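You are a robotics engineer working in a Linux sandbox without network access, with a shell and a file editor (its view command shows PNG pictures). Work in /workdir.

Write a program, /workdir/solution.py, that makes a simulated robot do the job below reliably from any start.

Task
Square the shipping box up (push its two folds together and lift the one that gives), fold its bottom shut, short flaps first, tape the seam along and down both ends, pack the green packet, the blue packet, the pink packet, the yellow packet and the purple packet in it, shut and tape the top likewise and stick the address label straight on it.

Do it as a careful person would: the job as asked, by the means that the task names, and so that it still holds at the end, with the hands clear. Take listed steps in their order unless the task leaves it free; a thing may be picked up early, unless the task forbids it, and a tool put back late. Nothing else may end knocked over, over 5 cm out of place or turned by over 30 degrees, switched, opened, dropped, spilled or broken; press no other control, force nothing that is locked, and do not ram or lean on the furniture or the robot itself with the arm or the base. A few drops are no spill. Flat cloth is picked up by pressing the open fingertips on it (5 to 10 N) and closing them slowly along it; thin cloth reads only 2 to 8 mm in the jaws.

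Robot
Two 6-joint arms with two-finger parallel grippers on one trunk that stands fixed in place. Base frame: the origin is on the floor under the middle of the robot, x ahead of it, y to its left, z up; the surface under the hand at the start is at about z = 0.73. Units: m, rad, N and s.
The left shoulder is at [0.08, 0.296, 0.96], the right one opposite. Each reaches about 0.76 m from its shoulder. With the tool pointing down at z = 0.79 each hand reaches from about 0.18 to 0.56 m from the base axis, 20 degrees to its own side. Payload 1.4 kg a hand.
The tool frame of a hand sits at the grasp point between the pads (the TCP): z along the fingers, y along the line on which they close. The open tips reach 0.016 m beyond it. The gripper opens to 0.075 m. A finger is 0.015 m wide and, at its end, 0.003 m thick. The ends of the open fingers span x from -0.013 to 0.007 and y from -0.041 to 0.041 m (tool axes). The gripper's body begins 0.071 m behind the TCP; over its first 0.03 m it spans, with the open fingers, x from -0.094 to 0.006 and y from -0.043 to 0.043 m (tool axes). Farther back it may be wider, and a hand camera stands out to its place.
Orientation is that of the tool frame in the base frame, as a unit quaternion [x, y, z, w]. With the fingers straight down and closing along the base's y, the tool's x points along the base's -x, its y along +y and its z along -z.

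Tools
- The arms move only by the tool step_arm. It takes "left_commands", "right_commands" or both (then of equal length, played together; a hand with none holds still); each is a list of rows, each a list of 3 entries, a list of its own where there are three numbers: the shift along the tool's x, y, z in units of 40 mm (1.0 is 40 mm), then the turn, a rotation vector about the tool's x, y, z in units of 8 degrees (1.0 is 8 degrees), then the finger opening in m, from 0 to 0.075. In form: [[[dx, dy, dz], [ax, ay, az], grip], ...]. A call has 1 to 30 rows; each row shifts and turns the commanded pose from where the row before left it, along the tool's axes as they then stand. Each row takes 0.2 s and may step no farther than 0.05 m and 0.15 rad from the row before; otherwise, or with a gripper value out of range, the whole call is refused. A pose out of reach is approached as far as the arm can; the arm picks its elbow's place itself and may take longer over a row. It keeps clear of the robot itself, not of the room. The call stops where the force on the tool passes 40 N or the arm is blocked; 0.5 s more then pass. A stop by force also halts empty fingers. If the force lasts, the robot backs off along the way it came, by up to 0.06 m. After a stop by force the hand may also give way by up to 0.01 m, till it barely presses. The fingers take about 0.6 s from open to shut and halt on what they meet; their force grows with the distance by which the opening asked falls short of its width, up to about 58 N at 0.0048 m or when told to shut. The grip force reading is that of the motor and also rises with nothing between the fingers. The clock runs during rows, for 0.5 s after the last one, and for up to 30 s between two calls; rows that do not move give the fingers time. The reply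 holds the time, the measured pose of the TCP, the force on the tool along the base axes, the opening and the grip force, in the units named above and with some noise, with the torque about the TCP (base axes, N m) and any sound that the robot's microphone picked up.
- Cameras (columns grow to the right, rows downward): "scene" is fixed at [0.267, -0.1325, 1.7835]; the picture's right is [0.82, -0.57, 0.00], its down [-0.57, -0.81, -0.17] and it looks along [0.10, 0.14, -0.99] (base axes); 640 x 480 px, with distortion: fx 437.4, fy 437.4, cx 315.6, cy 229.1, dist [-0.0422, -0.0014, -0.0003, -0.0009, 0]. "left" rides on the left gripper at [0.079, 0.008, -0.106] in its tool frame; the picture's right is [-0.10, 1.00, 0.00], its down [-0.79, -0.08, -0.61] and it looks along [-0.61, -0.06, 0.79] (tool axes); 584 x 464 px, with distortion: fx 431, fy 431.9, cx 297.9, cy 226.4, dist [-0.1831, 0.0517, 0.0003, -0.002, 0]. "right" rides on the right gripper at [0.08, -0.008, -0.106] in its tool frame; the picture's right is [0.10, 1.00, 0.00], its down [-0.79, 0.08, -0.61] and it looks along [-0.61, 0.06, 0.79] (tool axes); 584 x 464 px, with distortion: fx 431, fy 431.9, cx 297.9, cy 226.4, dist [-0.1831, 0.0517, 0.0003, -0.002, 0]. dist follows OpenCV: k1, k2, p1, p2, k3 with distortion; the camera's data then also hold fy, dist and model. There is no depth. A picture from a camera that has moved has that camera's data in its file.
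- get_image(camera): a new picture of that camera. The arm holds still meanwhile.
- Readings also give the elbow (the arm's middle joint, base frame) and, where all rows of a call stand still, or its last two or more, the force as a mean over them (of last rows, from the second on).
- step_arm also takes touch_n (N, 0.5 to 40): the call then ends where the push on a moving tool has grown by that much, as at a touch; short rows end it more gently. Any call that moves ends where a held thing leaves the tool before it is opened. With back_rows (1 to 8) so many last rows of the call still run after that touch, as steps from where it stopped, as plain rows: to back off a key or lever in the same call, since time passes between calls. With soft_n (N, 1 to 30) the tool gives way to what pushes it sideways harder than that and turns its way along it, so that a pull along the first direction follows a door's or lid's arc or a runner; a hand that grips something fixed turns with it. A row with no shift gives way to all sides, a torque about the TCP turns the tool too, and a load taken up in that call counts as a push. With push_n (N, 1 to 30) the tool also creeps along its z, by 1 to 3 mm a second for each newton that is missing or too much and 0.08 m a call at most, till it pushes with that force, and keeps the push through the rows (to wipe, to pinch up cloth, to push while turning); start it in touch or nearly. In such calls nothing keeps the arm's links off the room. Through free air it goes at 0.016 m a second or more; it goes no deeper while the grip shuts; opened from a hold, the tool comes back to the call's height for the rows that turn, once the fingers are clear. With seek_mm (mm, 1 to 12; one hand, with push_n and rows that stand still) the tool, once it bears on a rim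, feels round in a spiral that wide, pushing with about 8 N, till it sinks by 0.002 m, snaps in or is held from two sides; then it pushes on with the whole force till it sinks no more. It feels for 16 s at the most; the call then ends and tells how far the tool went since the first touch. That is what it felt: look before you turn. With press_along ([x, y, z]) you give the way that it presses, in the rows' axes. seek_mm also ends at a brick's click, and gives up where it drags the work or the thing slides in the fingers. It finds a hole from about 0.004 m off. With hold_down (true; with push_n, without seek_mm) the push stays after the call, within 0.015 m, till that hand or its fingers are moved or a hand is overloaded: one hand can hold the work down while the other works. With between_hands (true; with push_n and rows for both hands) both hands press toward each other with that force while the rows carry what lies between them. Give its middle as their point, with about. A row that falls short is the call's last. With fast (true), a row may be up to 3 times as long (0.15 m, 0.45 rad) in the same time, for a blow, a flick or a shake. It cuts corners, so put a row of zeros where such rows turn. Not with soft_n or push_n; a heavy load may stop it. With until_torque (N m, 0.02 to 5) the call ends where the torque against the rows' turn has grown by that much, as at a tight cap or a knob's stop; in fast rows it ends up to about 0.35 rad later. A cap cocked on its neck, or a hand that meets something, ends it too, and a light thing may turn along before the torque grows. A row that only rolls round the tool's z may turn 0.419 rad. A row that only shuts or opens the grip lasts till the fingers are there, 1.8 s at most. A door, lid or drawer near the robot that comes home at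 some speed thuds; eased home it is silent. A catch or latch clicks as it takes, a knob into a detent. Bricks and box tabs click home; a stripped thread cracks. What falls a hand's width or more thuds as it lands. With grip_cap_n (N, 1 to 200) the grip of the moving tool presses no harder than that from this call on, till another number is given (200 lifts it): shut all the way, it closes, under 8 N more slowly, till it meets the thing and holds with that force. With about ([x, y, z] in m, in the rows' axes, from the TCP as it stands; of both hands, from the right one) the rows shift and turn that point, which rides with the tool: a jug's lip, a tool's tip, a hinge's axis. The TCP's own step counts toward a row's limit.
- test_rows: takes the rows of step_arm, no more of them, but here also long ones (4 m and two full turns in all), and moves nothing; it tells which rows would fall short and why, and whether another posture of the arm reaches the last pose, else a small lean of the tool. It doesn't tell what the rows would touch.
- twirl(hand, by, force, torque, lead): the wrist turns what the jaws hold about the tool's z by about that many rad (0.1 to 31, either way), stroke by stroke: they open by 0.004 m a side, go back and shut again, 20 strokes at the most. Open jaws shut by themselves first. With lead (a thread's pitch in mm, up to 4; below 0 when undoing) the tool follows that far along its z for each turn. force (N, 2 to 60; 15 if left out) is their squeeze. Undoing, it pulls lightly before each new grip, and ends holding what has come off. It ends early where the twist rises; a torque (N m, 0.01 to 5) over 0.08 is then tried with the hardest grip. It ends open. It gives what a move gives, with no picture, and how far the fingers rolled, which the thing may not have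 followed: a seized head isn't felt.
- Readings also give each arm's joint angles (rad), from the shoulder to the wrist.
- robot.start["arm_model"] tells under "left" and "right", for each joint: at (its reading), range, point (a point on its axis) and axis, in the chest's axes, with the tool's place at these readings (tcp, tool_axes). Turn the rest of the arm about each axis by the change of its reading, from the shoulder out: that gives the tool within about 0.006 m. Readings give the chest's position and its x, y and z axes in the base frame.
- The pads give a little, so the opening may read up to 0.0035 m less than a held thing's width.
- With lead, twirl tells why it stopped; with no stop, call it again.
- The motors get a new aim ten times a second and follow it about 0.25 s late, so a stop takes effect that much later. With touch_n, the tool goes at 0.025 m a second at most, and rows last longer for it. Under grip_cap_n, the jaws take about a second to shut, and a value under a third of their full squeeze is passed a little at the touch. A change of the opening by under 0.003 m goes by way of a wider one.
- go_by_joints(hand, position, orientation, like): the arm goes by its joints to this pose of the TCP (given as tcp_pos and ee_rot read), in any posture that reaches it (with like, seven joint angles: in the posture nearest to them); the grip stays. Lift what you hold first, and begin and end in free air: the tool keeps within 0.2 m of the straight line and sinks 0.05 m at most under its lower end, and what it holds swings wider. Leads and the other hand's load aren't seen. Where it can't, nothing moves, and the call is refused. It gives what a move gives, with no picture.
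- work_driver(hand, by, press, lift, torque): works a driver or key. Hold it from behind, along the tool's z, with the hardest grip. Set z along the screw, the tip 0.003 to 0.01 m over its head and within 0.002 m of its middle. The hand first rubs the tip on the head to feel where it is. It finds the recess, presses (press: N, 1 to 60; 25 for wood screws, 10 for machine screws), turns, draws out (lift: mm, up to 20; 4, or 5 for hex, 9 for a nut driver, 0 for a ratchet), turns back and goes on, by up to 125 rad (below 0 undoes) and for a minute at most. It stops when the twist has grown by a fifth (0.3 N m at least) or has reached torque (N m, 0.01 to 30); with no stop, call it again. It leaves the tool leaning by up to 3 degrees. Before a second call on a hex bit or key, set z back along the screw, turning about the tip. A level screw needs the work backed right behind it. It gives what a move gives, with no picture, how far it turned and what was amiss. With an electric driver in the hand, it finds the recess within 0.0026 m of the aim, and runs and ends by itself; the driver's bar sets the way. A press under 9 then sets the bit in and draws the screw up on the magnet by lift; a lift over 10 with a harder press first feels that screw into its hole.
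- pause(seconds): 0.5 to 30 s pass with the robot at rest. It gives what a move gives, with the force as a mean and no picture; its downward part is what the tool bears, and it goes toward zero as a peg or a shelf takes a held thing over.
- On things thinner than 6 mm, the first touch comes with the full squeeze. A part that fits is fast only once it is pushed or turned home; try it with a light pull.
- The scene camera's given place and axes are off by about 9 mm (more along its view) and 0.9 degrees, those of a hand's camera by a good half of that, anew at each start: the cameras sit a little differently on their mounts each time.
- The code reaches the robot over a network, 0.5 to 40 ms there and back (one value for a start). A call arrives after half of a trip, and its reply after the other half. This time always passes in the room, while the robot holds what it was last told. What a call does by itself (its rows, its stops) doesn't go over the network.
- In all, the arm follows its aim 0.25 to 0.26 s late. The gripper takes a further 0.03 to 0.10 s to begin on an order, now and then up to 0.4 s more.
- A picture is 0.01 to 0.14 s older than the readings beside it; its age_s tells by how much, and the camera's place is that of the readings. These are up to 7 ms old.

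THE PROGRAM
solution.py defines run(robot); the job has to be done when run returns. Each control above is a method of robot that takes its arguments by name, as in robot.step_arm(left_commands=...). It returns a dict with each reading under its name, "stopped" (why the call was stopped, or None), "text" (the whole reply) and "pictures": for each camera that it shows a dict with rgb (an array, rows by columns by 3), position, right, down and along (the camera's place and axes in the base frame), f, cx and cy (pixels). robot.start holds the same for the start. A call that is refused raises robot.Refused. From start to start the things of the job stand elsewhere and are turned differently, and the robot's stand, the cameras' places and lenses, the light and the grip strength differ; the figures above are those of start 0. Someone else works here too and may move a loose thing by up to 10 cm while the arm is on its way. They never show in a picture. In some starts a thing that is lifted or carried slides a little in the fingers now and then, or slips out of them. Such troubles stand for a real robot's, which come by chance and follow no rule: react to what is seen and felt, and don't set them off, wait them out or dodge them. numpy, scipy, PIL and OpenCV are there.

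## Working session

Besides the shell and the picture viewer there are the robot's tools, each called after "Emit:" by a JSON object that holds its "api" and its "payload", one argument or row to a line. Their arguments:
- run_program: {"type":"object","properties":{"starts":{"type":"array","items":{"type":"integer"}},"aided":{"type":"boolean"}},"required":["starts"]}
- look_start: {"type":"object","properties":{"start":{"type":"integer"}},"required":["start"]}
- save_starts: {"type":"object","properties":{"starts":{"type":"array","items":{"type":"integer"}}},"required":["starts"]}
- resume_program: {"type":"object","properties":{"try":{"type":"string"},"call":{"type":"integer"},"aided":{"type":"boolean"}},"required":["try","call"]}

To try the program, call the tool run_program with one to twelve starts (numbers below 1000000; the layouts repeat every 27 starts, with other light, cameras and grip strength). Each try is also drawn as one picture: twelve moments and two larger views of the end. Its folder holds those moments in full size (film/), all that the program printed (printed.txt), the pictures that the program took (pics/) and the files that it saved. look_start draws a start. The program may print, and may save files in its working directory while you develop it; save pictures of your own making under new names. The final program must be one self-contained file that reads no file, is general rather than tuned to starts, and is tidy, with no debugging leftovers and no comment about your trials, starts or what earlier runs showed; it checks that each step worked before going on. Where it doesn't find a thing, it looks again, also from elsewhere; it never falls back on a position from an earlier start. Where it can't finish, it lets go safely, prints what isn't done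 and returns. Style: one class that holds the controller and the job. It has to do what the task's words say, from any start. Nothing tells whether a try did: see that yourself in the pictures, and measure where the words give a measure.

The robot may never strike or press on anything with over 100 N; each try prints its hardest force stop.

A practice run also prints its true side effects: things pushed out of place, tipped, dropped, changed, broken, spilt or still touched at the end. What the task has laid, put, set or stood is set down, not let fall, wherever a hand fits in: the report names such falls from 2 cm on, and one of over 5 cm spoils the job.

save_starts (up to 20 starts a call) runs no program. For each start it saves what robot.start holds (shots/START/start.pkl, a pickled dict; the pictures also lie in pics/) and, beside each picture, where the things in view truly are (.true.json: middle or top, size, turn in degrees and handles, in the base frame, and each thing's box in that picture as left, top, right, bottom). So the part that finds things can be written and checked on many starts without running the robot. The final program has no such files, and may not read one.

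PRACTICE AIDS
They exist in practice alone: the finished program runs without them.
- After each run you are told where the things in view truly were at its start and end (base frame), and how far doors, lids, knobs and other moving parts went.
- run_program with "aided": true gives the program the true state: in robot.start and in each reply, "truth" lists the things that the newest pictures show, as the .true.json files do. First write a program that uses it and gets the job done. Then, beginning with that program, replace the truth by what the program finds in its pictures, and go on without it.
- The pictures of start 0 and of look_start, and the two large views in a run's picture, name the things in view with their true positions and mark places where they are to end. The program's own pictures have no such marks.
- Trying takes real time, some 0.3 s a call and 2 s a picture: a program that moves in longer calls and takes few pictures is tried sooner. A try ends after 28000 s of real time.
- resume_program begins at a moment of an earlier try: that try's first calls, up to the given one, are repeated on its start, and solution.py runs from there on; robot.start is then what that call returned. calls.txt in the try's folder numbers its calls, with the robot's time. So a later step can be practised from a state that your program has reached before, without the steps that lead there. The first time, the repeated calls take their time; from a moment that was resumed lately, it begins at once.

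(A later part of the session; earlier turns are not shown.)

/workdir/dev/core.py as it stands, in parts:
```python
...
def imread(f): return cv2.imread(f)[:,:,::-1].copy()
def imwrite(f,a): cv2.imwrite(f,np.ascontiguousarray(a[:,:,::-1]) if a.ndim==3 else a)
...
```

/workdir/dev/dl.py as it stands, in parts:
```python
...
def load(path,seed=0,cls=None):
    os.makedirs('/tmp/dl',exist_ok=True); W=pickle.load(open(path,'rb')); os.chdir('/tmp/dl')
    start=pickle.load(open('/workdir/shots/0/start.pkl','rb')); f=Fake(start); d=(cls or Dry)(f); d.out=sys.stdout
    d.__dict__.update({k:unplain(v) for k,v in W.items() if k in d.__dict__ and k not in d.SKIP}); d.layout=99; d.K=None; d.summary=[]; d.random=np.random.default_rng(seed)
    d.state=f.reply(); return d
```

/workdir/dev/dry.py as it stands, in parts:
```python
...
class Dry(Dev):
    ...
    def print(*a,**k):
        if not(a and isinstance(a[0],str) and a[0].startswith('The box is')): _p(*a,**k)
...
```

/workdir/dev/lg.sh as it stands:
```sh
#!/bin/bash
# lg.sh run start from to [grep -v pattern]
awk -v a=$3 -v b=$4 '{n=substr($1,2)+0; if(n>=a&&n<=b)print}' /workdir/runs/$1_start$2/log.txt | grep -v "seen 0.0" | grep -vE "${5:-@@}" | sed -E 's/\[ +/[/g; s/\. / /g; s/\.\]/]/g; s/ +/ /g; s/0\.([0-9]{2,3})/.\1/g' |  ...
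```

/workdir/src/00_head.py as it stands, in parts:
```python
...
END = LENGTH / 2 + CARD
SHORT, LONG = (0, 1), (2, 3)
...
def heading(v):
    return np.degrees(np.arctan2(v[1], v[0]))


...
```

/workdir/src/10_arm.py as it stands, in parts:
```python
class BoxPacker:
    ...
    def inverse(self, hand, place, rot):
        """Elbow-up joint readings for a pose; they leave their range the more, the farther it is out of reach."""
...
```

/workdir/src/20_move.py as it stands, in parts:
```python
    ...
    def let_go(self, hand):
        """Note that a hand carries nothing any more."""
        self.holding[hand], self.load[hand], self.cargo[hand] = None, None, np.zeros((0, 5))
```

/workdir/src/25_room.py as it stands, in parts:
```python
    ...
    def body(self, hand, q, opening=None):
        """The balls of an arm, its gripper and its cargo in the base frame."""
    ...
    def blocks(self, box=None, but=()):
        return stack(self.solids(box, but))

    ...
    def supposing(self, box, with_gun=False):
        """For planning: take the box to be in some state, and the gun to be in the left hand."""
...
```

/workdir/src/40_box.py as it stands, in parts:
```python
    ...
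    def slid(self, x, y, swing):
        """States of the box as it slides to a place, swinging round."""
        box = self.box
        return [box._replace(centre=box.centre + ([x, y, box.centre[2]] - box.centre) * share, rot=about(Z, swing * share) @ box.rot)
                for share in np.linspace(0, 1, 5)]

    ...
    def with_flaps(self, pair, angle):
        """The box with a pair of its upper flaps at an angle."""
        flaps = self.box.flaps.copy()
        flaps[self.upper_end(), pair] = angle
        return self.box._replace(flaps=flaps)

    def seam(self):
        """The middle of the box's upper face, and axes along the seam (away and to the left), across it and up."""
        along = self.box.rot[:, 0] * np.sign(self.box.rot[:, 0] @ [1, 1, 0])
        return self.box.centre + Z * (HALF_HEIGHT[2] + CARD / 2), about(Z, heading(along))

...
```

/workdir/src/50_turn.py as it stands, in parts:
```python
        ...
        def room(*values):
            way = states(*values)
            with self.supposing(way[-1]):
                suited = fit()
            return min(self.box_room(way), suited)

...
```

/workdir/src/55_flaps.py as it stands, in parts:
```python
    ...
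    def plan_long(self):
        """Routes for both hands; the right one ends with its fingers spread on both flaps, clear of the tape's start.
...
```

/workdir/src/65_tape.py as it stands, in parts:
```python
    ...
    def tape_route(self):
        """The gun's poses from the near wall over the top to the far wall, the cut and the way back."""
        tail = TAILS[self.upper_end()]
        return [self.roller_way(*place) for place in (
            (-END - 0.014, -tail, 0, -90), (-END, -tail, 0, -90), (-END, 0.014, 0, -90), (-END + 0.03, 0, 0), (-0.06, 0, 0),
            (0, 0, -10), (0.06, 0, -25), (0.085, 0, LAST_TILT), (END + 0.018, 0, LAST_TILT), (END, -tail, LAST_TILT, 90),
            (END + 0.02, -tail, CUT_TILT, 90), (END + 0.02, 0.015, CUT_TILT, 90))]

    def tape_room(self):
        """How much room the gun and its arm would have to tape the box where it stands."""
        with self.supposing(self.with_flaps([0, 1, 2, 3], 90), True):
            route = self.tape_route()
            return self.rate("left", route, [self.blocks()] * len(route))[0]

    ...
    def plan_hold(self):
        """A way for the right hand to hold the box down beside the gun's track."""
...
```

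```bash
cd /workdir
grep -h "END" runs/055_start*/log.txt; grep -E "STEP|SETBACK" runs/055_start9/log.txt | cut -c1-150 | head -40; for s in 9 0 17; do echo start $s; grep -E "heard: |TAPEPICS|roller \[" runs/055_start$s/log.txt | awk '/tape_seam/{h=$0; sub(/.*heard: /,"",h); if($0~/heard/) hh=h; next} /roller \[/{r=$0; sub(/.*roller /,"",r); gsub(/ +/," ",r); if(hh!="") printf "%s %s%s; ",$1,hh,r; hh=""; next} /TAPEPICS/{print $0}'; echo; done
```

```text
#472 END t=1113 cpu=299
#177 END t=518 cpu=185
#614 END t=1431 cpu=325
#442 END t=925 cpu=172
#188 END t=408 cpu=108
#794 END t=1926 cpu=477
#0 STEP 0 finding the things t=0 cpu=0
#40 STEP 1 squaring the box t=54 cpu=21
#83 STEP 2 sealing the bottom t=180 cpu=44
#93 SETBACK not where it was: box confirm < approach < approach < steer < bring_box < seal
#116 SETBACK not where it was: box confirm < approach < approach < take_gun < seal
#188 STEP 3 laying the tape gun down t=442 cpu=126
#203 STEP 4 turning the box over t=481 cpu=127
#218 STEP 5 packing the green packet t=522 cpu=136
#265 STEP 6 packing the blue packet t=639 cpu=164
#305 SETBACK the blue packet isn't in sight take_stock < take_stock < pack
#361 SETBACK the blue packet isn't in sight take_stock < take_stock < pack
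#397 STEP 7 packing the pink packet t=973 cpu=255
#437 SETBACK the pink packet isn't in sight take_stock < take_stock < pack
#467 SETBACK the pink packet isn't in sight take_stock < take_stock < pack
#497 SETBACK the pink packet isn't in sight take_stock < take_stock < pack
#527 SETBACK the pink packet isn't in sight take_stock < take_stock < pack
#557 SETBACK the pink packet isn't in sight take_stock < take_stock < pack
#579 STEP 8 packing the yellow packet t=1359 cpu=338
#584 SETBACK not where it was: yellow confirm < approach < approach < drag < fetch < pack
#618 STEP 9 packing the purple packet t=1459 cpu=373
#624 SETBACK the fingers have missed the purple packet grasp < fetch < pack
#659 SETBACK there is no room to get at the purple packet approach < approach < grasp < fetch < pack
#678 STEP 10 sealing the top t=1620 cpu=422
#724 STEP 11 laying the tape gun down t=1779 cpu=462
#739 STEP 12 sticking the label t=1823 cpu=464
#770 STEP 13 putting the gun back t=1891 cpu=471
#774 SETBACK not where it was: label confirm < approach < approach < take_gun < return_gun
#794 STEP 14 clearing the hands t=1926 cpu=477
start 9
#140 rip[-125. 0. -48.]; #144 rip[-125. -1. -14.]; #149 rip[-99. -0. 8.]; #151 rip[-88. 0. 8.]; #153 rip[-73. -1. 9.]; #157 rip[-51. 1. 8.]; #159 rip[-33. 1. 9.]; #162 rip[-7. 1. 9.]; #164 rip[10. 2. 9.]; #166 rip[28. 3. 9.]; #169 rip[56. 2. 9.]; #170 rip[68. 2. 9.]; #172 rip[89. -0. 8.]; #175 rip[111. -1. 8.]; #180 rip[135. 0. -19.]; #183 rip[135. -1. -43.]; #186 snap[143. -1. -50.]; #196 TAPEPICS
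#710 rip[-128. 2. -47.]; #711 rip[-127. -1. -14.]; #713 rip[-101. 0. 10.]; #714 rip[-67. 1. 10.]; #716 rip, rip, rip, rip[70. 1. 9.]; #717 rip[87. 1. 9.]; #718 rip[111. -1. 9.]; #720 rip[134. -1. -21.]; #721 rip[133. -1. -46.]; #722 snap, rip, snap[142. 1. -49.]; #732 TAPEPICS

start 0
#130 rip[-123. -2. -25.]; #136 rip[-97. 1. 8.]; #138 rip[-88. -0. 9.]; #141 rip[-67. -1. 9.]; #145 rip[-42. 0. 9.]; #147 rip[-25. -0. 9.]; #149 rip[-8. -0. 9.]; #152 rip[15. 2. 9.]; #154 rip[35. 1. 9.]; #156 rip[53. 1. 9.]; #158 rip[78. -1. 7.]; #160 rip[97. -3. 6.]; #162 rip[113. -3. 7.]; #167 rip[137. -5. -20.]; #170 rip[129. -1. -35.]; #171 rip[128. -3. -43.]; #173 snap[137. -3. -51.]; #183 TAPEPICS

start 17
#165 rip[-130. -1. -46.]; #169 rip[-129. -1. -15.]; #174 rip[-106. 0. 9.]; #176 rip[-94. 0. 9.]; #179 rip[-71. 1. 9.]; #182 rip[-52. 1. 8.]; #184 rip[-35. 1. 10.]; #187 rip[-9. 2. 9.]; #189 rip[9. 3. 9.]; #192 rip[32. 3. 8.]; #202 snap[145. -1. 9.]; #224 TAPEPICS
#259 TAPEPICS
#294 TAPEPICS
#322 rip[-129. 2. -34.]; #324 rip[-130. 2. -18.]; #329 rip[-104. 0. 9.]; #331 rip[-91. -1. 10.]; #333 rip[-77. -1. 11.]; #336 rip[-56. -0. 10.]; #339 rip[-30. -0. 10.]; #341 rip[-13. -0. 11.]; #344 rip[12. 1. 10.]; #346 rip[30. 1. 10.]; #348 rip[49. 1. 10.]; #350 rip[72. 1. 10.]; #352 rip[87. 0. 10.]; #355 rip[112. 0. 9.]; #360 rip[131. 0. -18.]; #366 snap[140. -3. -50.]; #376 TAPEPICS
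```

```bash
cd /workdir && ls runs/055_start9/v0{19[6-9],20[0-3],73[2-9]}* runs/055_start0/v01{8[3-9],90}* runs/055_start17/v0{22[4-9],23[01],37[6-9],38[0-3]}* 2>/dev/null; cat dev/mont.py
```

```text
runs/055_start0/v0184_scene.png
runs/055_start0/v0186_right.png
runs/055_start0/v0189_left.png
runs/055_start17/v0225_scene.png
runs/055_start17/v0227_right.png
runs/055_start17/v0230_left.png
runs/055_start17/v0377_scene.png
runs/055_start17/v0379_right.png
runs/055_start17/v0382_left.png
runs/055_start9/v0197_scene.png
runs/055_start9/v0199_right.png
runs/055_start9/v0202_left.png
runs/055_start9/v0733_scene.png
runs/055_start9/v0735_right.png
runs/055_start9/v0738_left.png
import sys
from PIL import Image, ImageDraw
def mont(files,out,cols=3,scale=1.0,crop=None):
    ims=[Image.open(f).convert('RGB') for f in files]
    if crop: ims=[i.crop(crop) for i in ims]
    w=int(max(i.width for i in ims)*scale);h=int(max(i.height for i in ims)*scale)
    cols=min(cols,len(ims))
    W=Image.new('RGB',(w*cols,h*((len(ims)+cols-1)//cols)))
    for k,im in enumerate(ims):
        im=im.resize((int(im.width*scale),int(im.height*scale)),Image.LANCZOS)
        ImageDraw.Draw(im).text((3,3),files[k].split('/')[-1],fill=(255,255,0))
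        W.paste(im,((k%cols)*w,(k//cols)*h))
    W.save(out)
if __name__=='__main__':
    a=sys.argv[1:]; cols=int(a[0]); scale=float(a[1]); crop=None
    if ',' in a[2]: crop=tuple(map(int,a[2].split(','))); a=a[1:]
    mont(a[2:],'/workdir/v/m.png',cols,scale,crop)
```

```bash
cd /workdir && python3 dev/mont.py 4 0.8 runs/055_start0/v0186_right.png runs/055_start0/v0189_left.png runs/055_start17/v0227_right.png runs/055_start17/v0230_left.png runs/055_start17/v0379_right.png runs/055_start17/v0382_left.png runs/055_start9/v0199_right.png runs/055_start9/v0202_left.png runs/055_start9/v0735_right.png runs/055_start9/v0738_left.png runs/055_start17/v0225_scene.png runs/055_start9/v0733_scene.png
```

```text
(no output)
```

View /workdir/v/m.png

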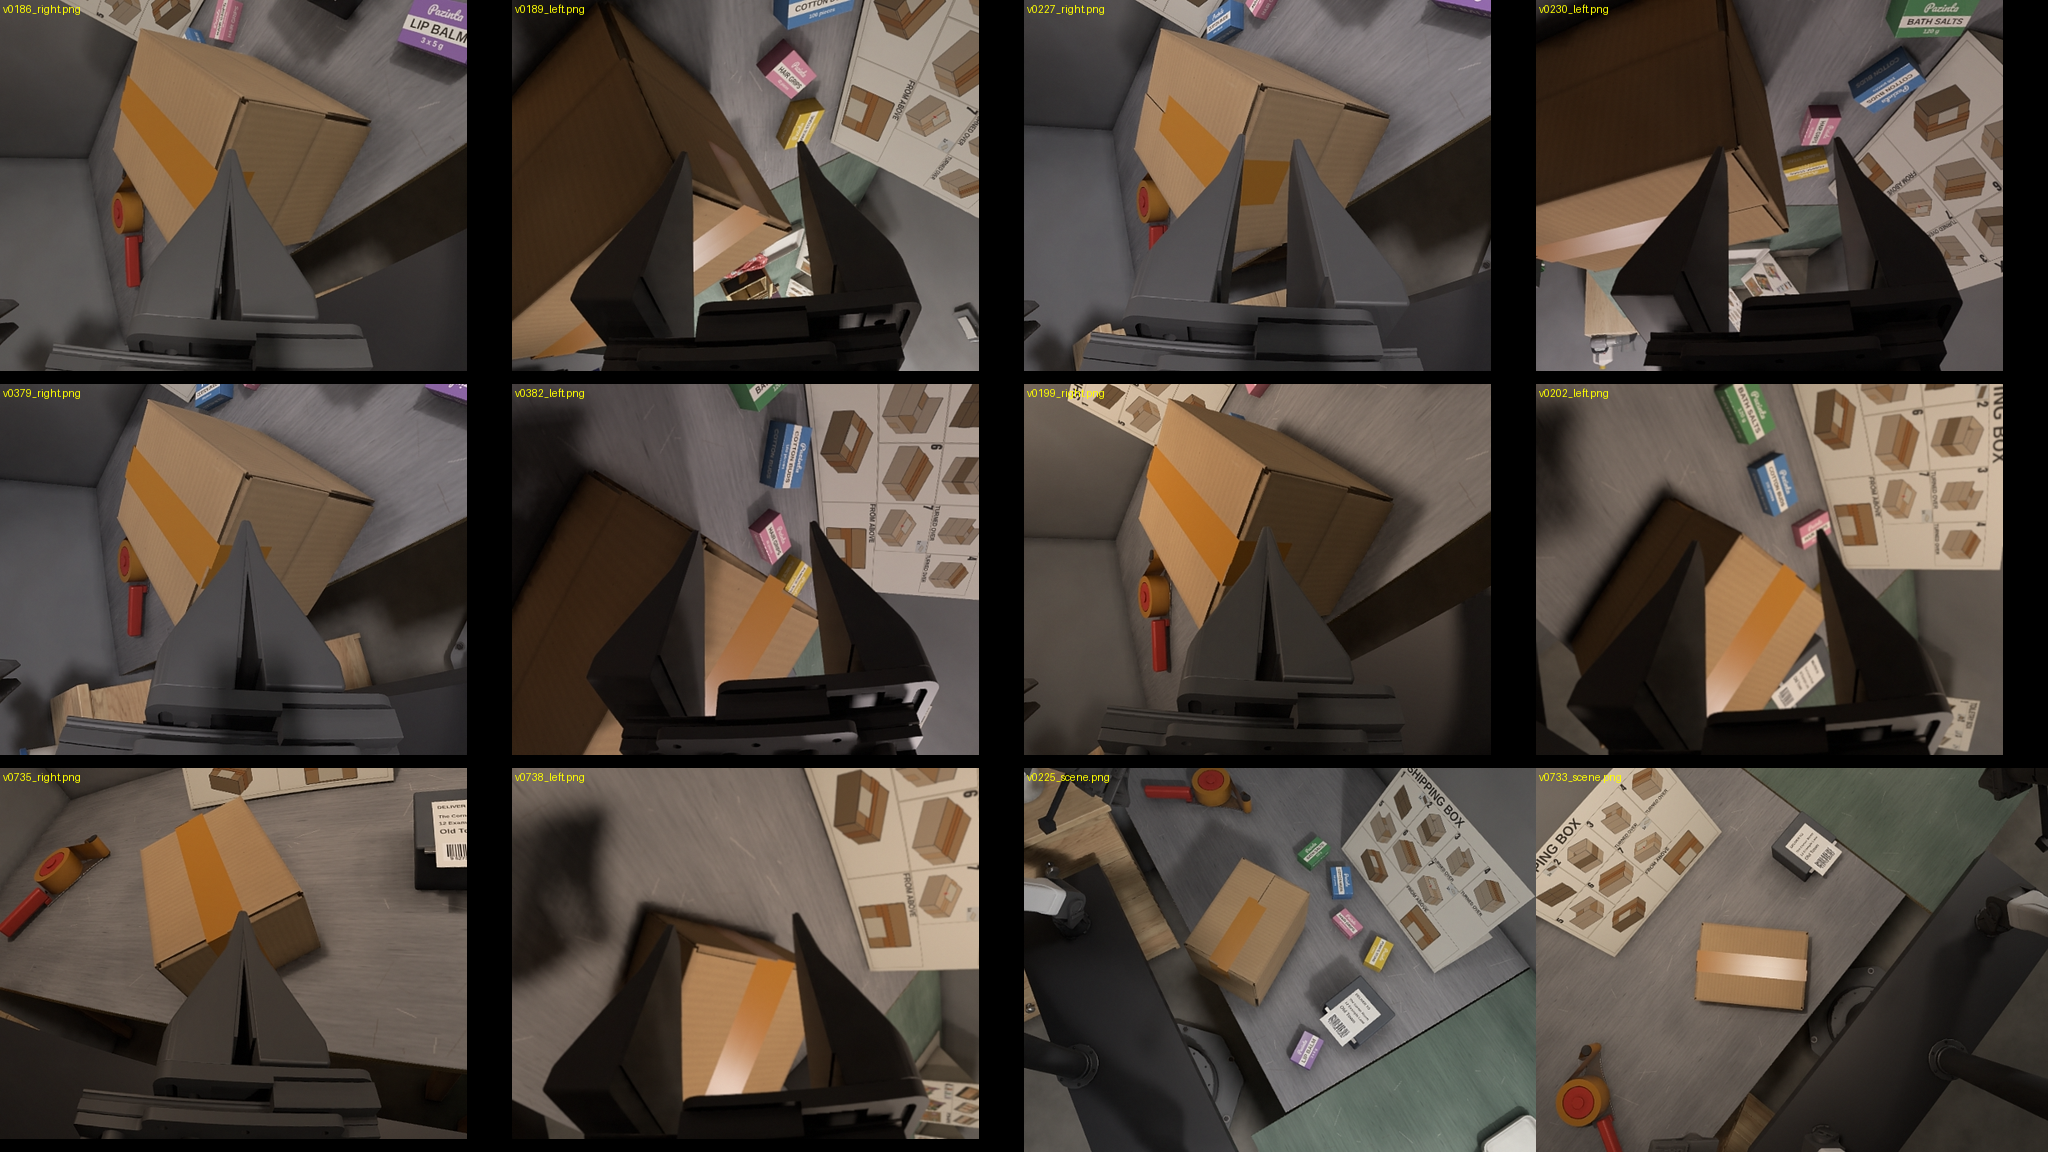

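```bash
cd /workdir && python3 - <<'EOF'
import cv2,numpy as np
L=[('0',186,'right',(220,130,400,310)),('0',189,'left',(190,140,370,320)),('17',379,'right',(200,130,380,310)),('9',199,'right',(200,140,380,320)),('9',738,'left',(200,130,380,310)),('9',735,'right',(210,130,390,310))]
ims=[]
for s,n,c,(a,b,x,y) in L:
    im=cv2.imread('runs/055_start%s/v%04d_%s.png'%(s,n,c))[b:y,a:x]; im=(255*(im/255)**0.6).astype('u1'); ims.append(cv2.resize(im,None,fx=2,fy=2,interpolation=cv2.INTER_CUBIC))
cv2.imwrite('v/m.png',np.vstack([np.hstack(ims[:3]),np.hstack(ims[3:])]))
EOF
```

```text
(no output)
```

View /workdir/v/m.png

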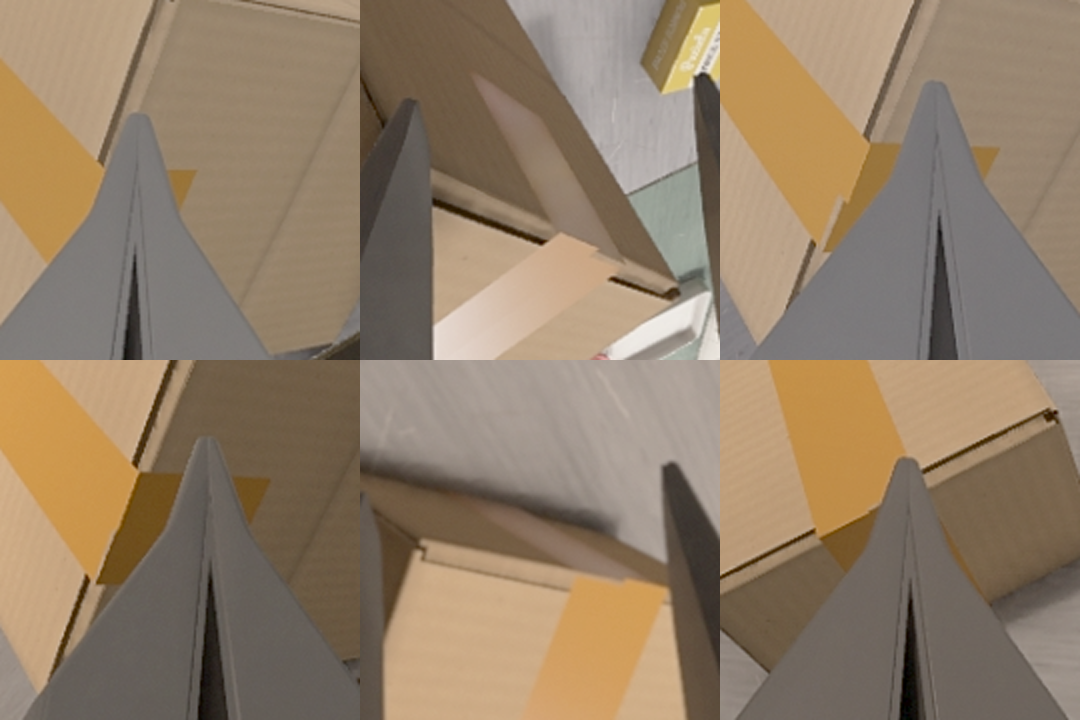

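```bash
cd /workdir && cat dev/dl.py dev/mk.py; cat > /tmp/a.py <<'EOF'
exec(open('dev/dl.py').read())
for ck in ('runs/055_start9/ck_03.pkl','runs/055_start9/ck_11.pkl'):
    d=load(ck); d.let_go('left'); d.things={}; b0=d.box; print('top z',d.seam()[0])
    for bearing in (10,20,30,40):
        print('bearing',bearing,' y=',np.arange(0,0.21,0.02))
        for x in np.arange(0.35,0.48,0.02):
            row=[]
            for y in np.arange(0,0.21,0.02):
                d.box=b0; d.box=d.slid(x,y,bearing-heading(d.seam()[1][:,0]))[-1]
                with d.supposing(d.box,True):
                    route=d.tape_route(); path=d.inverse('left',np.array([w.place for w in route]),np.array([w.rot for w in route]))
                    sl=np.minimum(path-d.low,d.high-path)
                    rm=min(d.room(d.body('left',q,0.0),d.blocks())[0] for q in path)
                k,j=np.unravel_index(sl.argmin(),sl.shape)
                row.append('%4.1f%s'%(min(sl.min()/0.12,rm,9),'r ' if rm<sl.min()/0.12 else '%x%d'%(k,j)) if sl.min()>0 else '   .  ')
            print('  x %.2f'%x,' '.join(row))
EOF
python3 /tmp/a.py
```

```text
# exec me: d=load(layout, step) gives a dry Dev at a checkpoint
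import sys; _a=sys.argv; sys.argv=['x']; __name__='dl'
exec(open('/workdir/dev/dry.py').read()); sys.argv=_a
def load(path,seed=0,cls=None):
    os.makedirs('/tmp/dl',exist_ok=True); W=pickle.load(open(path,'rb')); os.chdir('/tmp/dl')
    start=pickle.load(open('/workdir/shots/0/start.pkl','rb')); f=Fake(start); d=(cls or Dry)(f); d.out=sys.stdout
    d.__dict__.update({k:unplain(v) for k,v in W.items() if k in d.__dict__ and k not in d.SKIP}); d.layout=99; d.K=None; d.summary=[]; d.random=np.random.default_rng(seed)
    d.state=f.reply(); return d
#!/usr/bin/env python3
"""mk.py [exp.py] [runs/X/ck_NN.pkl | runs/X@call] [stop=N] | final"""
import sys,glob,pickle,base64,zlib
src=''.join(open(f).read() for f in sorted(glob.glob('/workdir/src/*.py')))
saved=''; extra=''
for a in sys.argv[1:]:
    if a.endswith('.py'): extra+=open(a).read()
    elif a.startswith('stop='): extra+='\nSTOP=%s\n'%a[5:]
    elif a!='final':
        if '@' in a:
            R,n=a.split('@'); n=int(n); d=pickle.load(open(R+'/ck_end.pkl','rb')); rec=[r for r in pickle.load(open(R+'/rec.pkl','rb')) if r['n']<=n]
            d.update(rec[-1]['snap']); d['state']=[x for x in rec if 'left_tcp_pos' in x['reply']][-1]['reply']
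        else: d=pickle.load(open(a,'rb'))
        saved=base64.b64encode(zlib.compress(pickle.dumps(d))).decode(); print('resume at call',d['calls'])
if 'final' not in sys.argv: src=src.split('\n\ndef run(robot)')[0]+open('/workdir/dev/harness.py').read()+extra+'\nSAVED=%r\n'%saved
compile(src,'s','exec'); open('/workdir/solution.py','w').write(src)
top z [0.38  0.087 0.919]
bearing 10  y= [0.   0.02 0.04 0.06 0.08 0.1  0.12 0.14 0.16 0.18 0.2 ]
  x 0.35    .      .      .      .      .      .      .      .      .      .      .  
  x 0.37    .      .      .      .      .      .      .      .      .      .      .  
  x 0.39    .      .      .      .      .      .      .      .      .      .      .  
  x 0.41    .      .      .      .      .      .      .      .      .      .      .  
  x 0.43    .      .      .      .      .      .      .      .      .      .      .  
  x 0.45    .      .      .      .      .      .      .      .      .      .      .  
  x 0.47    .      .      .      .      .      .      .      .      .      .      .  
bearing 20  y= [0.   0.02 0.04 0.06 0.08 0.1  0.12 0.14 0.16 0.18 0.2 ]
  x 0.35  2.684  2.384  2.084  1.884  1.584  1.284    .      .      .      .      .  
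  x 0.37  1.082  0.982  0.582    .      .      .      .      .      .      .      .  
  x 0.39    .      .      .      .      .      .      .      .      .      .      .  
  x 0.41    .      .      .      .      .      .      .      .      .      .      .  
  x 0.43    .      .      .      .      .      .      .      .      .      .      .  
  x 0.45    .      .      .      .      .      .      .      .      .      .      .  
  x 0.47    .      .      .      .      .      .      .      .      .      .      .  
bearing 30  y= [0.   0.02 0.04 0.06 0.08 0.1  0.12 0.14 0.16 0.18 0.2 ]
  x 0.35  3.484  3.184  2.884  2.584  2.284  1.984  1.684  1.384  1.184  0.582    .  
  x 0.37  3.484  3.184  2.884  2.584  2.284  1.984  1.684  1.484  1.184    .      .  
  x 0.39  3.484  3.184  2.884  2.684  2.384  2.084  1.784  1.082    .      .      .  
  x 0.41  2.982  2.882  2.582  2.182  1.582  0.382    .      .      .      .      .  
  x 0.43    .      .      .      .      .      .      .      .      .      .      .  
  x 0.45    .      .      .      .      .      .      .      .      .      .      .  
  x 0.47    .      .      .      .      .      .      .      .      .      .      .  
bearing 40  y= [0.   0.02 0.04 0.06 0.08 0.1  0.12 0.14 0.16 0.18 0.2 ]
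  x 0.35  4.384  3.984  3.684  3.284  2.984  2.684  2.284  1.984  1.684  1.484  1.184
  x 0.37  4.384  4.084  3.684  3.384  3.084  2.684  2.384  2.084  1.784  1.584  1.284
  x 0.39  4.484  4.084  3.784  3.484  3.084  2.784  2.484  2.184  1.984  1.684  1.384
  x 0.41  4.484  4.184  3.784  3.484  3.184  2.884  2.584  2.284  2.084  1.784  1.382
  x 0.43  4.484  4.184  3.884  3.584  3.284  2.984  2.684  2.384  2.184  0.382    .  
  x 0.45  4.484  4.184  3.884  3.584  3.284  2.682  1.882  0.382    .      .      .  
  x 0.47  2.482  2.182  1.782  1.082    .      .      .      .      .      .      .  Traceback (most recent call last):
  File "/tmp/a.py", line 3, in <module>
    d=load(ck); d.let_go('left'); d.things={}; b0=d.box; print('top z',d.seam()[0])
  File "<string>", line 5, in load
FileNotFoundError: [Errno 2] No such file or directory: 'runs/055_start9/ck_11.pkl'
```

```bash
cd /workdir && cat > /tmp/a.py <<'EOF'
exec(open('dev/dl.py').read())
end=int(sys.argv[1])
d=load('/workdir/runs/055_start9/ck_%s.pkl'%('03','11')[end]); d.let_go('left'); d.things={}; d.box=d.with_flaps(LONG,0); b0=d.box
for bearing in (25,32,39,46):
    print('bearing',bearing,' y=',(0.02,0.06,0.10,0.14))
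    for x in ((.36,.39,.42),(.39,.42,.45))[end]:
        row=[]
        for y in (0.02,0.06,0.10,0.14):
            d.box=b0; d.box=d.slid(x,y,bearing-heading(d.seam()[1][:,0]))[-1]
            t=d.tape_room(); b=d.box; d.box=d.slid(x+0.02,y+0.02,-4)[-1]; t2=d.tape_room(); d.box=b
            if t>0: c=d.plan_long(); h=d.plan_hold(); row.append('t%4.1f/%4.1f r%4.1f l%4.1f h%4.1f'%(t,max(t2,-1),c['right'].score,c['left'].score,h.score))
            else: row.append('%-28s'%'.')
        print('  x %.2f'%x,' | '.join(row),flush=True)
EOF
(python3 /tmp/a.py 0 > /tmp/m0.txt &) ; python3 /tmp/a.py 1 > /tmp/m1.txt; sleep 15; cat /tmp/m0.txt /tmp/m1.txt
```

```text
bearing 25  y= (0.02, 0.06, 0.1, 0.14)
  x 0.36 t 1.5/-1.0 r 0.9 l 0.8 h 1.0 | t 1.5/-1.0 r 0.9 l 0.7 h 1.0 | t 1.5/-1.0 r 0.9 l 0.7 h 1.0 | t 0.1/-1.0 r 0.9 l 0.8 h 1.0
  x 0.39 t 1.5/-1.0 r 0.8 l 0.8 h 1.0 | t 1.1/-1.0 r 0.9 l 0.8 h 1.0 | .                            | .                           
  x 0.42 .                            | .                            | .                            | .                           
bearing 32  y= (0.02, 0.06, 0.1, 0.14)
  x 0.36 t 1.5/ 1.5 r 0.7 l 0.8 h 1.0 | t 1.5/ 1.5 r 0.8 l 0.8 h 1.0 | t 1.5/ 1.5 r 0.9 l 0.8 h 0.9 | t 1.5/-1.0 r 0.8 l 0.8 h 0.9
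  x 0.39 t 1.5/ 0.8 r 0.7 l 0.8 h 1.0 | t 1.5/-1.0 r 0.8 l 0.8 h 1.0 | t 1.5/-1.0 r 0.8 l 0.8 h 1.0 | t 1.5/-1.0 r 0.6 l 0.8 h 0.9
  x 0.42 t 1.5/-1.0 r 0.6 l 0.8 h 0.8 | t 1.5/-1.0 r 0.7 l 0.8 h 0.9 | t 0.5/-1.0 r 0.5 l 0.8 h 1.0 | .                           
bearing 39  y= (0.02, 0.06, 0.1, 0.14)
  x 0.36 t 1.5/ 1.5 r 0.4 l 0.8 h 1.0 | t 1.5/ 1.5 r 0.6 l 0.8 h 0.9 | t 1.5/ 1.5 r 0.8 l 0.8 h 1.0 | t 1.5/ 1.5 r 0.6 l 0.8 h 0.9
  x 0.39 t 1.5/ 1.5 r 0.3 l 0.8 h 1.0 | t 1.5/ 1.5 r 0.5 l 0.8 h 0.9 | t 1.5/ 1.5 r 0.5 l 0.8 h 1.0 | t 1.5/ 0.7 r 0.4 l 0.8 h 0.9
  x 0.42 t 1.5/ 1.5 r 0.2 l 0.8 h 1.0 | t 1.5/ 0.7 r 0.4 l 0.8 h 1.0 | t 1.5/-1.0 r 0.4 l 0.8 h 1.0 | t 1.5/-1.0 r-0.0 l 0.8 h 1.0
bearing 46  y= (0.02, 0.06, 0.1, 0.14)
  x 0.36 t 1.5/ 1.5 r 0.0 l 0.8 h 1.0 | t 1.5/ 1.5 r 0.3 l 0.8 h 1.0 | t 1.5/ 1.5 r 0.4 l 0.8 h 1.0 | t 1.5/ 1.5 r 0.4 l 0.8 h 1.0
bearing 25  y= (0.02, 0.06, 0.1, 0.14)
  x 0.39 .                            | .                            | .                            | .                           
  x 0.42 t 0.6/-1.0 r 0.8 l 0.8 h 1.0 | .                            | .                            | .                           
  x 0.45 .                            | .                            | .                            | .                           
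bearing 32  y= (0.02, 0.06, 0.1, 0.14)
  x 0.39 .                            | .                            | .                            | .                           
  x 0.42 t 1.2/-1.0 r 0.6 l 0.8 h 1.0 | t 1.1/-1.0 r 0.7 l 0.8 h 1.0 | t 1.1/-1.0 r 0.8 l 0.8 h 1.0 | t 1.1/-1.0 r 0.5 l 0.8 h 1.0
  x 0.45 t 1.5/-1.0 r 0.5 l 0.8 h 1.0 | t 1.1/-1.0 r 0.6 l 0.8 h 0.9 | .                            | .                           
bearing 39  y= (0.02, 0.06, 0.1, 0.14)
  x 0.39 t 0.7/ 1.1 r 0.4 l 0.8 h 1.0 | t 0.7/ 1.0 r 0.6 l 0.8 h 0.9 | t 0.7/ 1.0 r 0.7 l 0.8 h 0.9 | t 0.8/ 1.0 r 0.6 l 0.8 h 0.9
  x 0.42 t 1.2/ 1.5 r 0.2 l 0.8 h 1.0 | t 1.2/ 1.5 r 0.4 l 0.8 h 1.0 | t 1.2/ 1.5 r 0.5 l 0.8 h 1.0 | t 1.2/ 0.4 r 0.4 l 0.8 h 1.0
  x 0.45 t 1.5/ 0.8 r 0.0 l 0.8 h 0.9 | t 1.5/-1.0 r 0.3 l 0.8 h 1.0 | t 1.5/-1.0 r 0.3 l 0.8 h 1.0 | t 1.5/-1.0 r-0.1 l 0.8 h 0.8
bearing 46  y= (0.02, 0.06, 0.1, 0.14)
  x 0.39 t 1.0/ 1.1 r-0.1 l 0.8 h 1.0 | t 0.9/ 1.1 r 0.1 l 0.8 h 1.0 | t 0.9/ 1.0 r 0.3 l 0.8 h 1.0 | t 0.9/ 1.0 r 0.4 l 0.8 h 0.9
  x 0.42 t 1.3/ 1.5 r-0.3 l 0.8 h 1.0 | t 1.3/ 1.5 r-0.0 l 0.8 h 0.9 | t 1.2/ 1.5 r 0.2 l 0.8 h 1.0 | t 1.2/ 1.5 r 0.0 l 0.8 h 0.9
  x 0.45 t 1.5/ 1.5 r-0.5 l 0.8 h 1.0 | t 1.5/ 1.5 r-0.1 l 0.8 h 1.0 | t 1.5/ 1.5 r-0.2 l 0.8 h 0.9 | t 1.5/ 1.5 r-0.4 l 0.8 h 0.9
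```

```bash
cd /workdir && W=250 bash dev/lg.sh 055 9 398 414 "see (green|blue|yellow|purple|label|gun|box)"; echo; W=250 bash dev/lg.sh 055 9 618 677 "see (green|blue|yellow|pink|label|gun|box)|travel|recover" | grep -vE "T box.*[0-9]$" | head -70
```

```text
#399 travel 981.9 |r [.264 -.397 1.07 ] e[-3 3 -1] 0.2d F[0 -0 -1] g28.0/0 
#400 T box [.342 .095 .782] d[1 1 0] rot[0 0 -0] skew 89 1 -0 1 1 gr[5 49 15] 1/3 bl[1 -43 15] -2/0
#400 APPROACH grasp pink left .86 [40.8 -2.17 -.23]
#401 travel 991.2 |l [.647 .039 .797] e[1 -0 0] 0.3d F[0 -0 -0] g65.6/0 
#403 see pink 2 .01 SURE merit 1.98 seen .58 off [2 0 0] err [2 -0 0] 1
#404 grasp 993.8 |l [.644 .037 .75 ] e[-2 -2 -1] 0.1d F[0 0 -1] g65.6/0 
#404 T box [.342 .095 .783] d[1 1 0] rot[0 0 -0] skew 89 1 -0 1 1
#405 grasp 996.6 |l [.644 .04 .747] e[-2 1 -5] 0.4d F[-0 0 0] g43.3/17 
#405 T box [.342 .095 .783] d[1 1 0] rot[0 0 -0] skew 89 1 -0 1 1
#406 grasp 997.7 |l [.643 .039 .789] e[-3 0 -7] 0.8d F[-1 0 2] g43.3/18 
#406 T box [.342 .095 .783] d[1 1 0] rot[0 0 -0] skew 89 1 -0 1 1 pink in hand [-1 1 9] yaw -8 tilt 1
#407 travel 1002.2 |l [.333 .089 .983] e[-1 3 -1] 0.9d F[0 -1 -0] g43.3/18 
#408 set_down 1004.7 |l [.334 .095 .812] e[-1 2 -2] 0.7d F[0 -1 -2] g43.3/18 
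#408 T box [.342 .095 .783] d[1 1 0] rot[-0 0 -0] skew 89 1 -0 1 1 pink in hand [-5 -1 7] yaw 76 tilt 43 gr[5 50 15] 1/3 bl[1 -43 15] -2/0 pi[3 7 68] -4/43
#409 set_down 1006.9 |l [.337 .089 .785] e[2 -6 19] 2.3d F[4 -4 -14] g43.6/7 
#409 T box [.342 .095 .782] d[1 1 0] rot[0 0 -0] skew 89 1 -0 1 1 pink in hand [-1 -1 3] yaw 78 tilt 13 gr[5 49 15] 1/3 bl[2 -43 15] -2/0 pi[-5 2 45] -2/13
#410 set_down 1008.2 |l [.355 .087 .777] e[19 -8 11] 4.8d F[-1 -0 -5] g51.5/2 
#410 T box [.342 .095 .782] d[1 1 0] rot[0 0 -0] skew 89 1 -0 1 1 gr[6 60 15] 1/3 bl[3 -57 15] -1/0 pi[-4 -11 20] -1/90
#411 fetch 1010.5 |l [.334 .086 .985] e[0 -0 1] 0.3d F[0 0 1] g51.3/0 
#411 T box [.342 .095 .782] d[1 1 -0] rot[0 0 -0] skew 89 1 -0 1 1 gr[6 60 15] 1/3 bl[3 -55 15] -1/0 pi[-4 -12 20] -1/90
#413 travel 1014.4 |l [.261 .398 1.074] e[-0 0 2] 0.4d F[1 0 -1] g51.3/0 
#414 see pink 1 .01 no merit .02 seen .15 off [28 -8 0] err [14 -2 -8] 4

#618 STEP 9 packing the purple packet t=1459 cpu=373
#619 APPROACH grasp purple right .62 [-29.74 -5.33 4.23]
#622 see purple 2 .01 SURE merit 1.88 seen .98 off [1 -1 0] err [2 -0 0] 1
#623 grasp 1475.0 |r [.377 -.19 .766] e[-12 10 13] 4.9d F[6 3 -9] g71.5/0 
#624 grasp 1480.8 |r [.396 -.189 .767] e[6 11 14] 5.1d F[1 -1 -5] g0.1/46 
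#624 SETBACK the fingers have missed the purple packet grasp < fetch < pack
#629 see purple 1 .01 SURE merit 2.33 seen .77 off [24 1 0] err [1 -0 0] 1
#629 APPROACH drag purple left 1.00 [0 0 119.42 -3.65 35.89 51.74]
#632 see purple 2 .01 SURE merit 1.69 seen .28 off [-0 -3 0] err [0 -4 0] 1
#633 drag 1508.3 |l [.404 -.193 .768] e[-3 -2 1] 0.8d F[1 0 -4] g0.0/46 
#634 drag 1511.7 |l [.387 -.267 .782] e[-4 1 -6] 0.8d F[-0 1 0] g0.0/46 
#637 see purple 1 .01 SURE merit 2.15 seen .76 off [15 45 0] err [0 1 0] -0
#637 APPROACH drag purple left 1.00 [-0 -0 21.08 -27.08 43.5 51.47]
#640 see purple 2 .01 SURE merit 2.18 seen .66 off [1 2 0] err [2 2 0] -0
#641 drag 1532.0 |l [.405 -.222 .767] e[-3 1 1] 0.8d F[1 -0 -4] g0.0/46 
#642 drag 1534.5 |l [.374 -.241 .777] e[-2 7 -11] 1.7d F[-1 0 1] g0.0/46 
#643 see purple 1 .01 SURE merit 1.49 seen .56 off [29 23 0] err [-0 -1 0] -0
#645 APPROACH drag purple left 1.00 [0 -0 81.96 -39.1 5.45 54.29]
#648 see purple 2 .01 SURE merit 2.06 seen .52 off [2 -2 0] err [2 -2 0] 0
#649 drag 1555.2 |l [.404 -.225 .765] e[-2 -1 0] 0.8d F[1 -0 -3] g0.0/46 
#650 drag 1557.7 |l [.374 -.245 .782] e[-1 4 -6] 0.7d F[-0 0 -0] g0.0/46 
#651 see purple 1 .01 SURE merit 1.51 seen .68 off [26 23 0] err [-0 1 0] 3
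#651 APPROACH drag purple left 1.00 [-0 0 9.15 -6.98 42.71 34.2 ]
#655 drag 1564.5 |l [.401 -.223 .765] e[-4 2 -1] 0.8d F[2 -2 -5] g0.0/46 
#656 drag 1567.0 |l [.371 -.237 .787] e[2 3 -4] 1.0d F[-1 0 1] g0.0/46 
#659 see purple 1 .01 SURE merit 2.23 seen 1.00 off [12 3 0] err [0 0 0] -0
#659 APPROACH grasp purple right -2.99 [-35 -18 12]
#659 SETBACK there is no room to get at the purple packet approach < approach < grasp < fetch < pack
#663 APPROACH grasp purple right .96 [-12.16 -.31 .44]
#666 see purple 2 .01 SURE merit 2.36 seen 1.00 off [1 1 0] err [1 1 0] -1
#667 grasp 1590.6 |r [.382 -.242 .753] e[-3 3 -2] 0.2d F[-1 -1 2] g71.6/0 
#668 grasp 1593.3 |r [.38 -.242 .751] e[-5 3 -4] 0.5d F[-1 -2 3] g49.0/18 
#669 grasp 1594.5 |r [.385 -.242 .799] e[-0 2 -1] 0.3d F[-1 -1 2] g49.0/18 
#672 set_down 1606.9 |r [.366 .089 .845] e[-1 3 -1] 0.2d F[1 0 -0] g49.0/18 
#673 set_down 1608.9 |r [.377 .097 .808] e[2 5 2] 0.9d F[0 -0 -1] g49.4/9 
#674 set_down 1611.5 |r [.377 .097 .808] e[2 5 2] 0.7d F[1 -0 -1] g58.4/0 
#675 fetch 1614.0 |r [.332 .061 .979] e[-2 2 -4] 0.2d F[-0 -0 0] g58.4/0 
```

```bash
cd /workdir && for s in 9 0 17; do echo "== $s"; grep -E "APPROACH grasp|set_down|shove|fetch|in hand.*(gr|bl|pi)\[|T box.*gr\[.*" runs/055_start$s/log.txt | grep -v SETBACK | awk '/APPROACH grasp/{on=1; c=0} on{print; if($0~/ fetch /){getline; print; on=0}}' | sed -E 's/\[ +/[/g; s/\. / /g; s/\.\]/]/g; s/ +/ /g; s/0\.([0-9]{2,3})/.\1/g; s/skew [0-9]+( -?[0-9]+){4}//; s/T box \[[^]]*\]//' | grep -vE "^#[0-9]+ +d\[.*\] *$" | cut -c1-200 | head -34; done
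```

```text
== 9
#230 APPROACH grasp green left .94 [1.51 -0.5 -5.33]
#238 set_down 573.3 |l [.336 .093 .817] e[-1 2 -3] 0.6d F[-0 -0 2] g51.1/18 
#238  d[1 1 0] rot[-0 -0 -0]  green in hand [6 1 10] yaw 80 tilt 7 gr[2 9 69] 0/7
#239 set_down 575.3 |l [.334 .097 .769] e[-1 2 -3] 0.6d F[-0 -0 1] g51.1/8 
#239  d[1 1 0] rot[-0 -0 -0]  green in hand [4 -1 11] yaw 81 tilt 6 gr[5 14 21] 1/6
#240 set_down 576.6 |l [.333 .098 .769] e[-2 3 -3] 0.7d F[-0 -0 2] g58.1/0 
#240  d[1 1 0] rot[-0 -0 -0]  gr[5 13 15] 0/3
#241 shove 578.7 |l [.375 .089 0.8 ] e[1 0 -0] 0.2d F[-0 -0 -0] g0.0/45 
#241  d[1 1 0] rot[0 -0 -0]  gr[5 13 15] 0/3
#242 shove 580.7 |l [.365 .087 .774] e[13 -5 5] 3.0d F[-2 0 1] g74.5/0 the left forearm leant on something, up to 7 N
#242  d[-3 2 0] rot[0 0 0]  gr[4 43 15] 2/3
#243 fetch 583.4 |l [.343 .089 .978] e[-0 1 -2] 0.2d F[-0 0 0] g57.7/0 
#243  d[-3 2 -0] rot[-0 -0 0]  gr[4 50 15] 1/3
#268 APPROACH grasp blue left .89 [-15.85 5.69 -3.75]
#276 set_down 669.2 |l [.369 .095 .818] e[-2 3 -4] 1.0d F[-1 -0 3] g51.4/18 
#276  d[1 1 0] rot[-0 0 -1]  blue in hand [4 0 10] yaw 73 tilt 30 gr[5 49 15] 1/3 bl[8 -31 72] -7/30
#277 set_down 671.1 |l [.379 .09 .775] e[-1 2 -1] 0.3d F[-0 -0 0] g51.7/5 
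#277  d[1 1 0] rot[0 0 -1]  blue in hand [2 -1 9] yaw 77 tilt 25 gr[5 50 15] 1/3 bl[3 -40 29] -3/25
#278 set_down 672.4 |l [.379 .09 .775] e[-1 2 -1] 0.3d F[-0 -0 0] g59.8/0 
#278  d[1 1 0] rot[0 0 -1]  gr[5 50 15] 1/3 bl[1 -43 15] -2/0
#279 fetch 674.8 |l [.346 .113 .985] e[1 1 0] 0.4d F[-0 0 1] g59.8/0 
#279  d[1 1 0] rot[0 0 -1]  gr[5 49 15] 1/3 bl[1 -43 15] -2/0
#400 APPROACH grasp pink left .86 [40.8 -2.17 -.23]
#408 set_down 1004.7 |l [.334 .095 .812] e[-1 2 -2] 0.7d F[0 -1 -2] g43.3/18 
#408  d[1 1 0] rot[-0 0 -0]  pink in hand [-5 -1 7] yaw 76 tilt 43 gr[5 50 15] 1/3 bl[1 -43 15] -2/0 pi[3 7 68] -4/43
#409 set_down 1006.9 |l [.337 .089 .785] e[2 -6 19] 2.3d F[4 -4 -14] g43.6/7 
#409  d[1 1 0] rot[0 0 -0]  pink in hand [-1 -1 3] yaw 78 tilt 13 gr[5 49 15] 1/3 bl[2 -43 15] -2/0 pi[-5 2 45] -2/13
#410 set_down 1008.2 |l [.355 .087 .777] e[19 -8 11] 4.8d F[-1 -0 -5] g51.5/2 
#410  d[1 1 0] rot[0 0 -0]  gr[6 60 15] 1/3 bl[3 -57 15] -1/0 pi[-4 -11 20] -1/90
#411 fetch 1010.5 |l [.334 .086 .985] e[0 -0 1] 0.3d F[0 0 1] g51.3/0 
#411  d[1 1 -0] rot[0 0 -0]  gr[6 60 15] 1/3 bl[3 -55 15] -1/0 pi[-4 -12 20] -1/90
#597 APPROACH grasp yellow right .93 [0.5 4.74 4.27]
#605 set_down 1431.8 |r [.301 .093 .848] e[-2 2 -1] 0.3d F[0 -0 1] g46.7/18 
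#605  d[3 2 0] rot[0 0 -1]  yellow in hand [-2 0 8] yaw -13 tilt 8 gr[5 59 15] 0/3 bl[3 -55 15] -2/0 pi[-5 -12 20] -2/90 ye[-12 28 103] 88/8
== 0
#215 APPROACH grasp green left .91 [23.34 .74 1.4 ]
#223 set_down 534.1 |l [.331 .094 .817] e[-3 -0 -3] 0.7d F[0 0 0] g50.0/18 
#223  d[4 -0 0] rot[0 -0 -2]  green in hand [2 2 7] yaw 80 tilt 22 gr[2 12 73] -1/22
#224 set_down 536.1 |l [.331 .092 .771] e[-2 -1 -3] 0.6d F[1 0 -1] g50.1/7 
#224  d[4 -0 0] rot[0 -0 -2]  green in hand [1 1 7] yaw 81 tilt 22 gr[-0 12 27] -0/22
#225 set_down 537.2 |l [.332 .092 .771] e[-2 -1 -3] 0.5d F[0 0 -0] g57.6/0 
#225  d[4 -0 0] rot[0 -0 -2]  gr[4 12 15] -1/3
#226 shove 539.3 |l [.37 .085 .802] e[1 -2 2] 0.2d F[1 0 -2] g0.0/41 
#226  d[4 -0 0] rot[0 -0 -2]  gr[4 12 15] -1/3
#227 shove 541.3 |l [.355 .085 .772] e[7 -6 3] 2.3d F[-1 1 -1] g74.7/0 
#227  d[4 -0 0] rot[0 0 -2]  gr[5 55 15] -3/3
#228 fetch 543.6 |l [.335 .101 .986] e[-2 1 1] 0.3d F[-0 -0 0] g58.1/0 
#228  d[4 -0 -0] rot[0 -0 -2]  gr[5 58 15] -2/3
== 17
#414 APPROACH grasp green left .86 [33.23 8.05 .11]
#422 APPROACH grasp green left .90 [32.11 -1 -.06]
#430 set_down 974.9 |l [.337 .111 .823] e[-1 0 -4] 0.6d F[-0 0 2] g49.7/19 
#430  d[2 1 0] rot[0 0 -0]  green in hand [7 1 13] yaw -102 tilt 31 gr[20 14 73] -2/31
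#431 set_down 976.9 |l [.335 0.1 .781] e[-1 2 -1] 0.6d F[0 -0 0] g50.0/6 
#431  d[2 0 0] rot[0 -0 -0]  green in hand [6 2 13] yaw -102 tilt 31 gr[7 13 31] -2/31
#432 set_down 978.2 |l [.335 .101 .78 ] e[-1 3 -2] 0.7d F[0 -0 1] g58.2/0 
#432  d[2 1 0] rot[0 -0 -0]  gr[13 13 15] -2/3
#433 shove 980.2 |l [.379 .091 0.8 ] e[2 1 0] 0.2d F[-0 -0 0] g0.0/38 
#433  d[2 1 0] rot[0 0 -0]  gr[13 13 15] -2/3
#434 shove 982.6 |l [.37 .087 .776] e[16 -8 7] 3.4d F[-1 0 -0] g75.0/0 the left forearm leant on something, up to 6 N
#434  d[4 2 0] rot[0 0 -2]  gr[16 41 15] -14/3
#435 fetch 985.1 |l [.348 .16 .985] e[2 0 -0] 0.4d F[0 -0 1] g57.9/0 
#435  d[4 2 0] rot[0 -0 -2]  gr[21 56 15] -7/4
```

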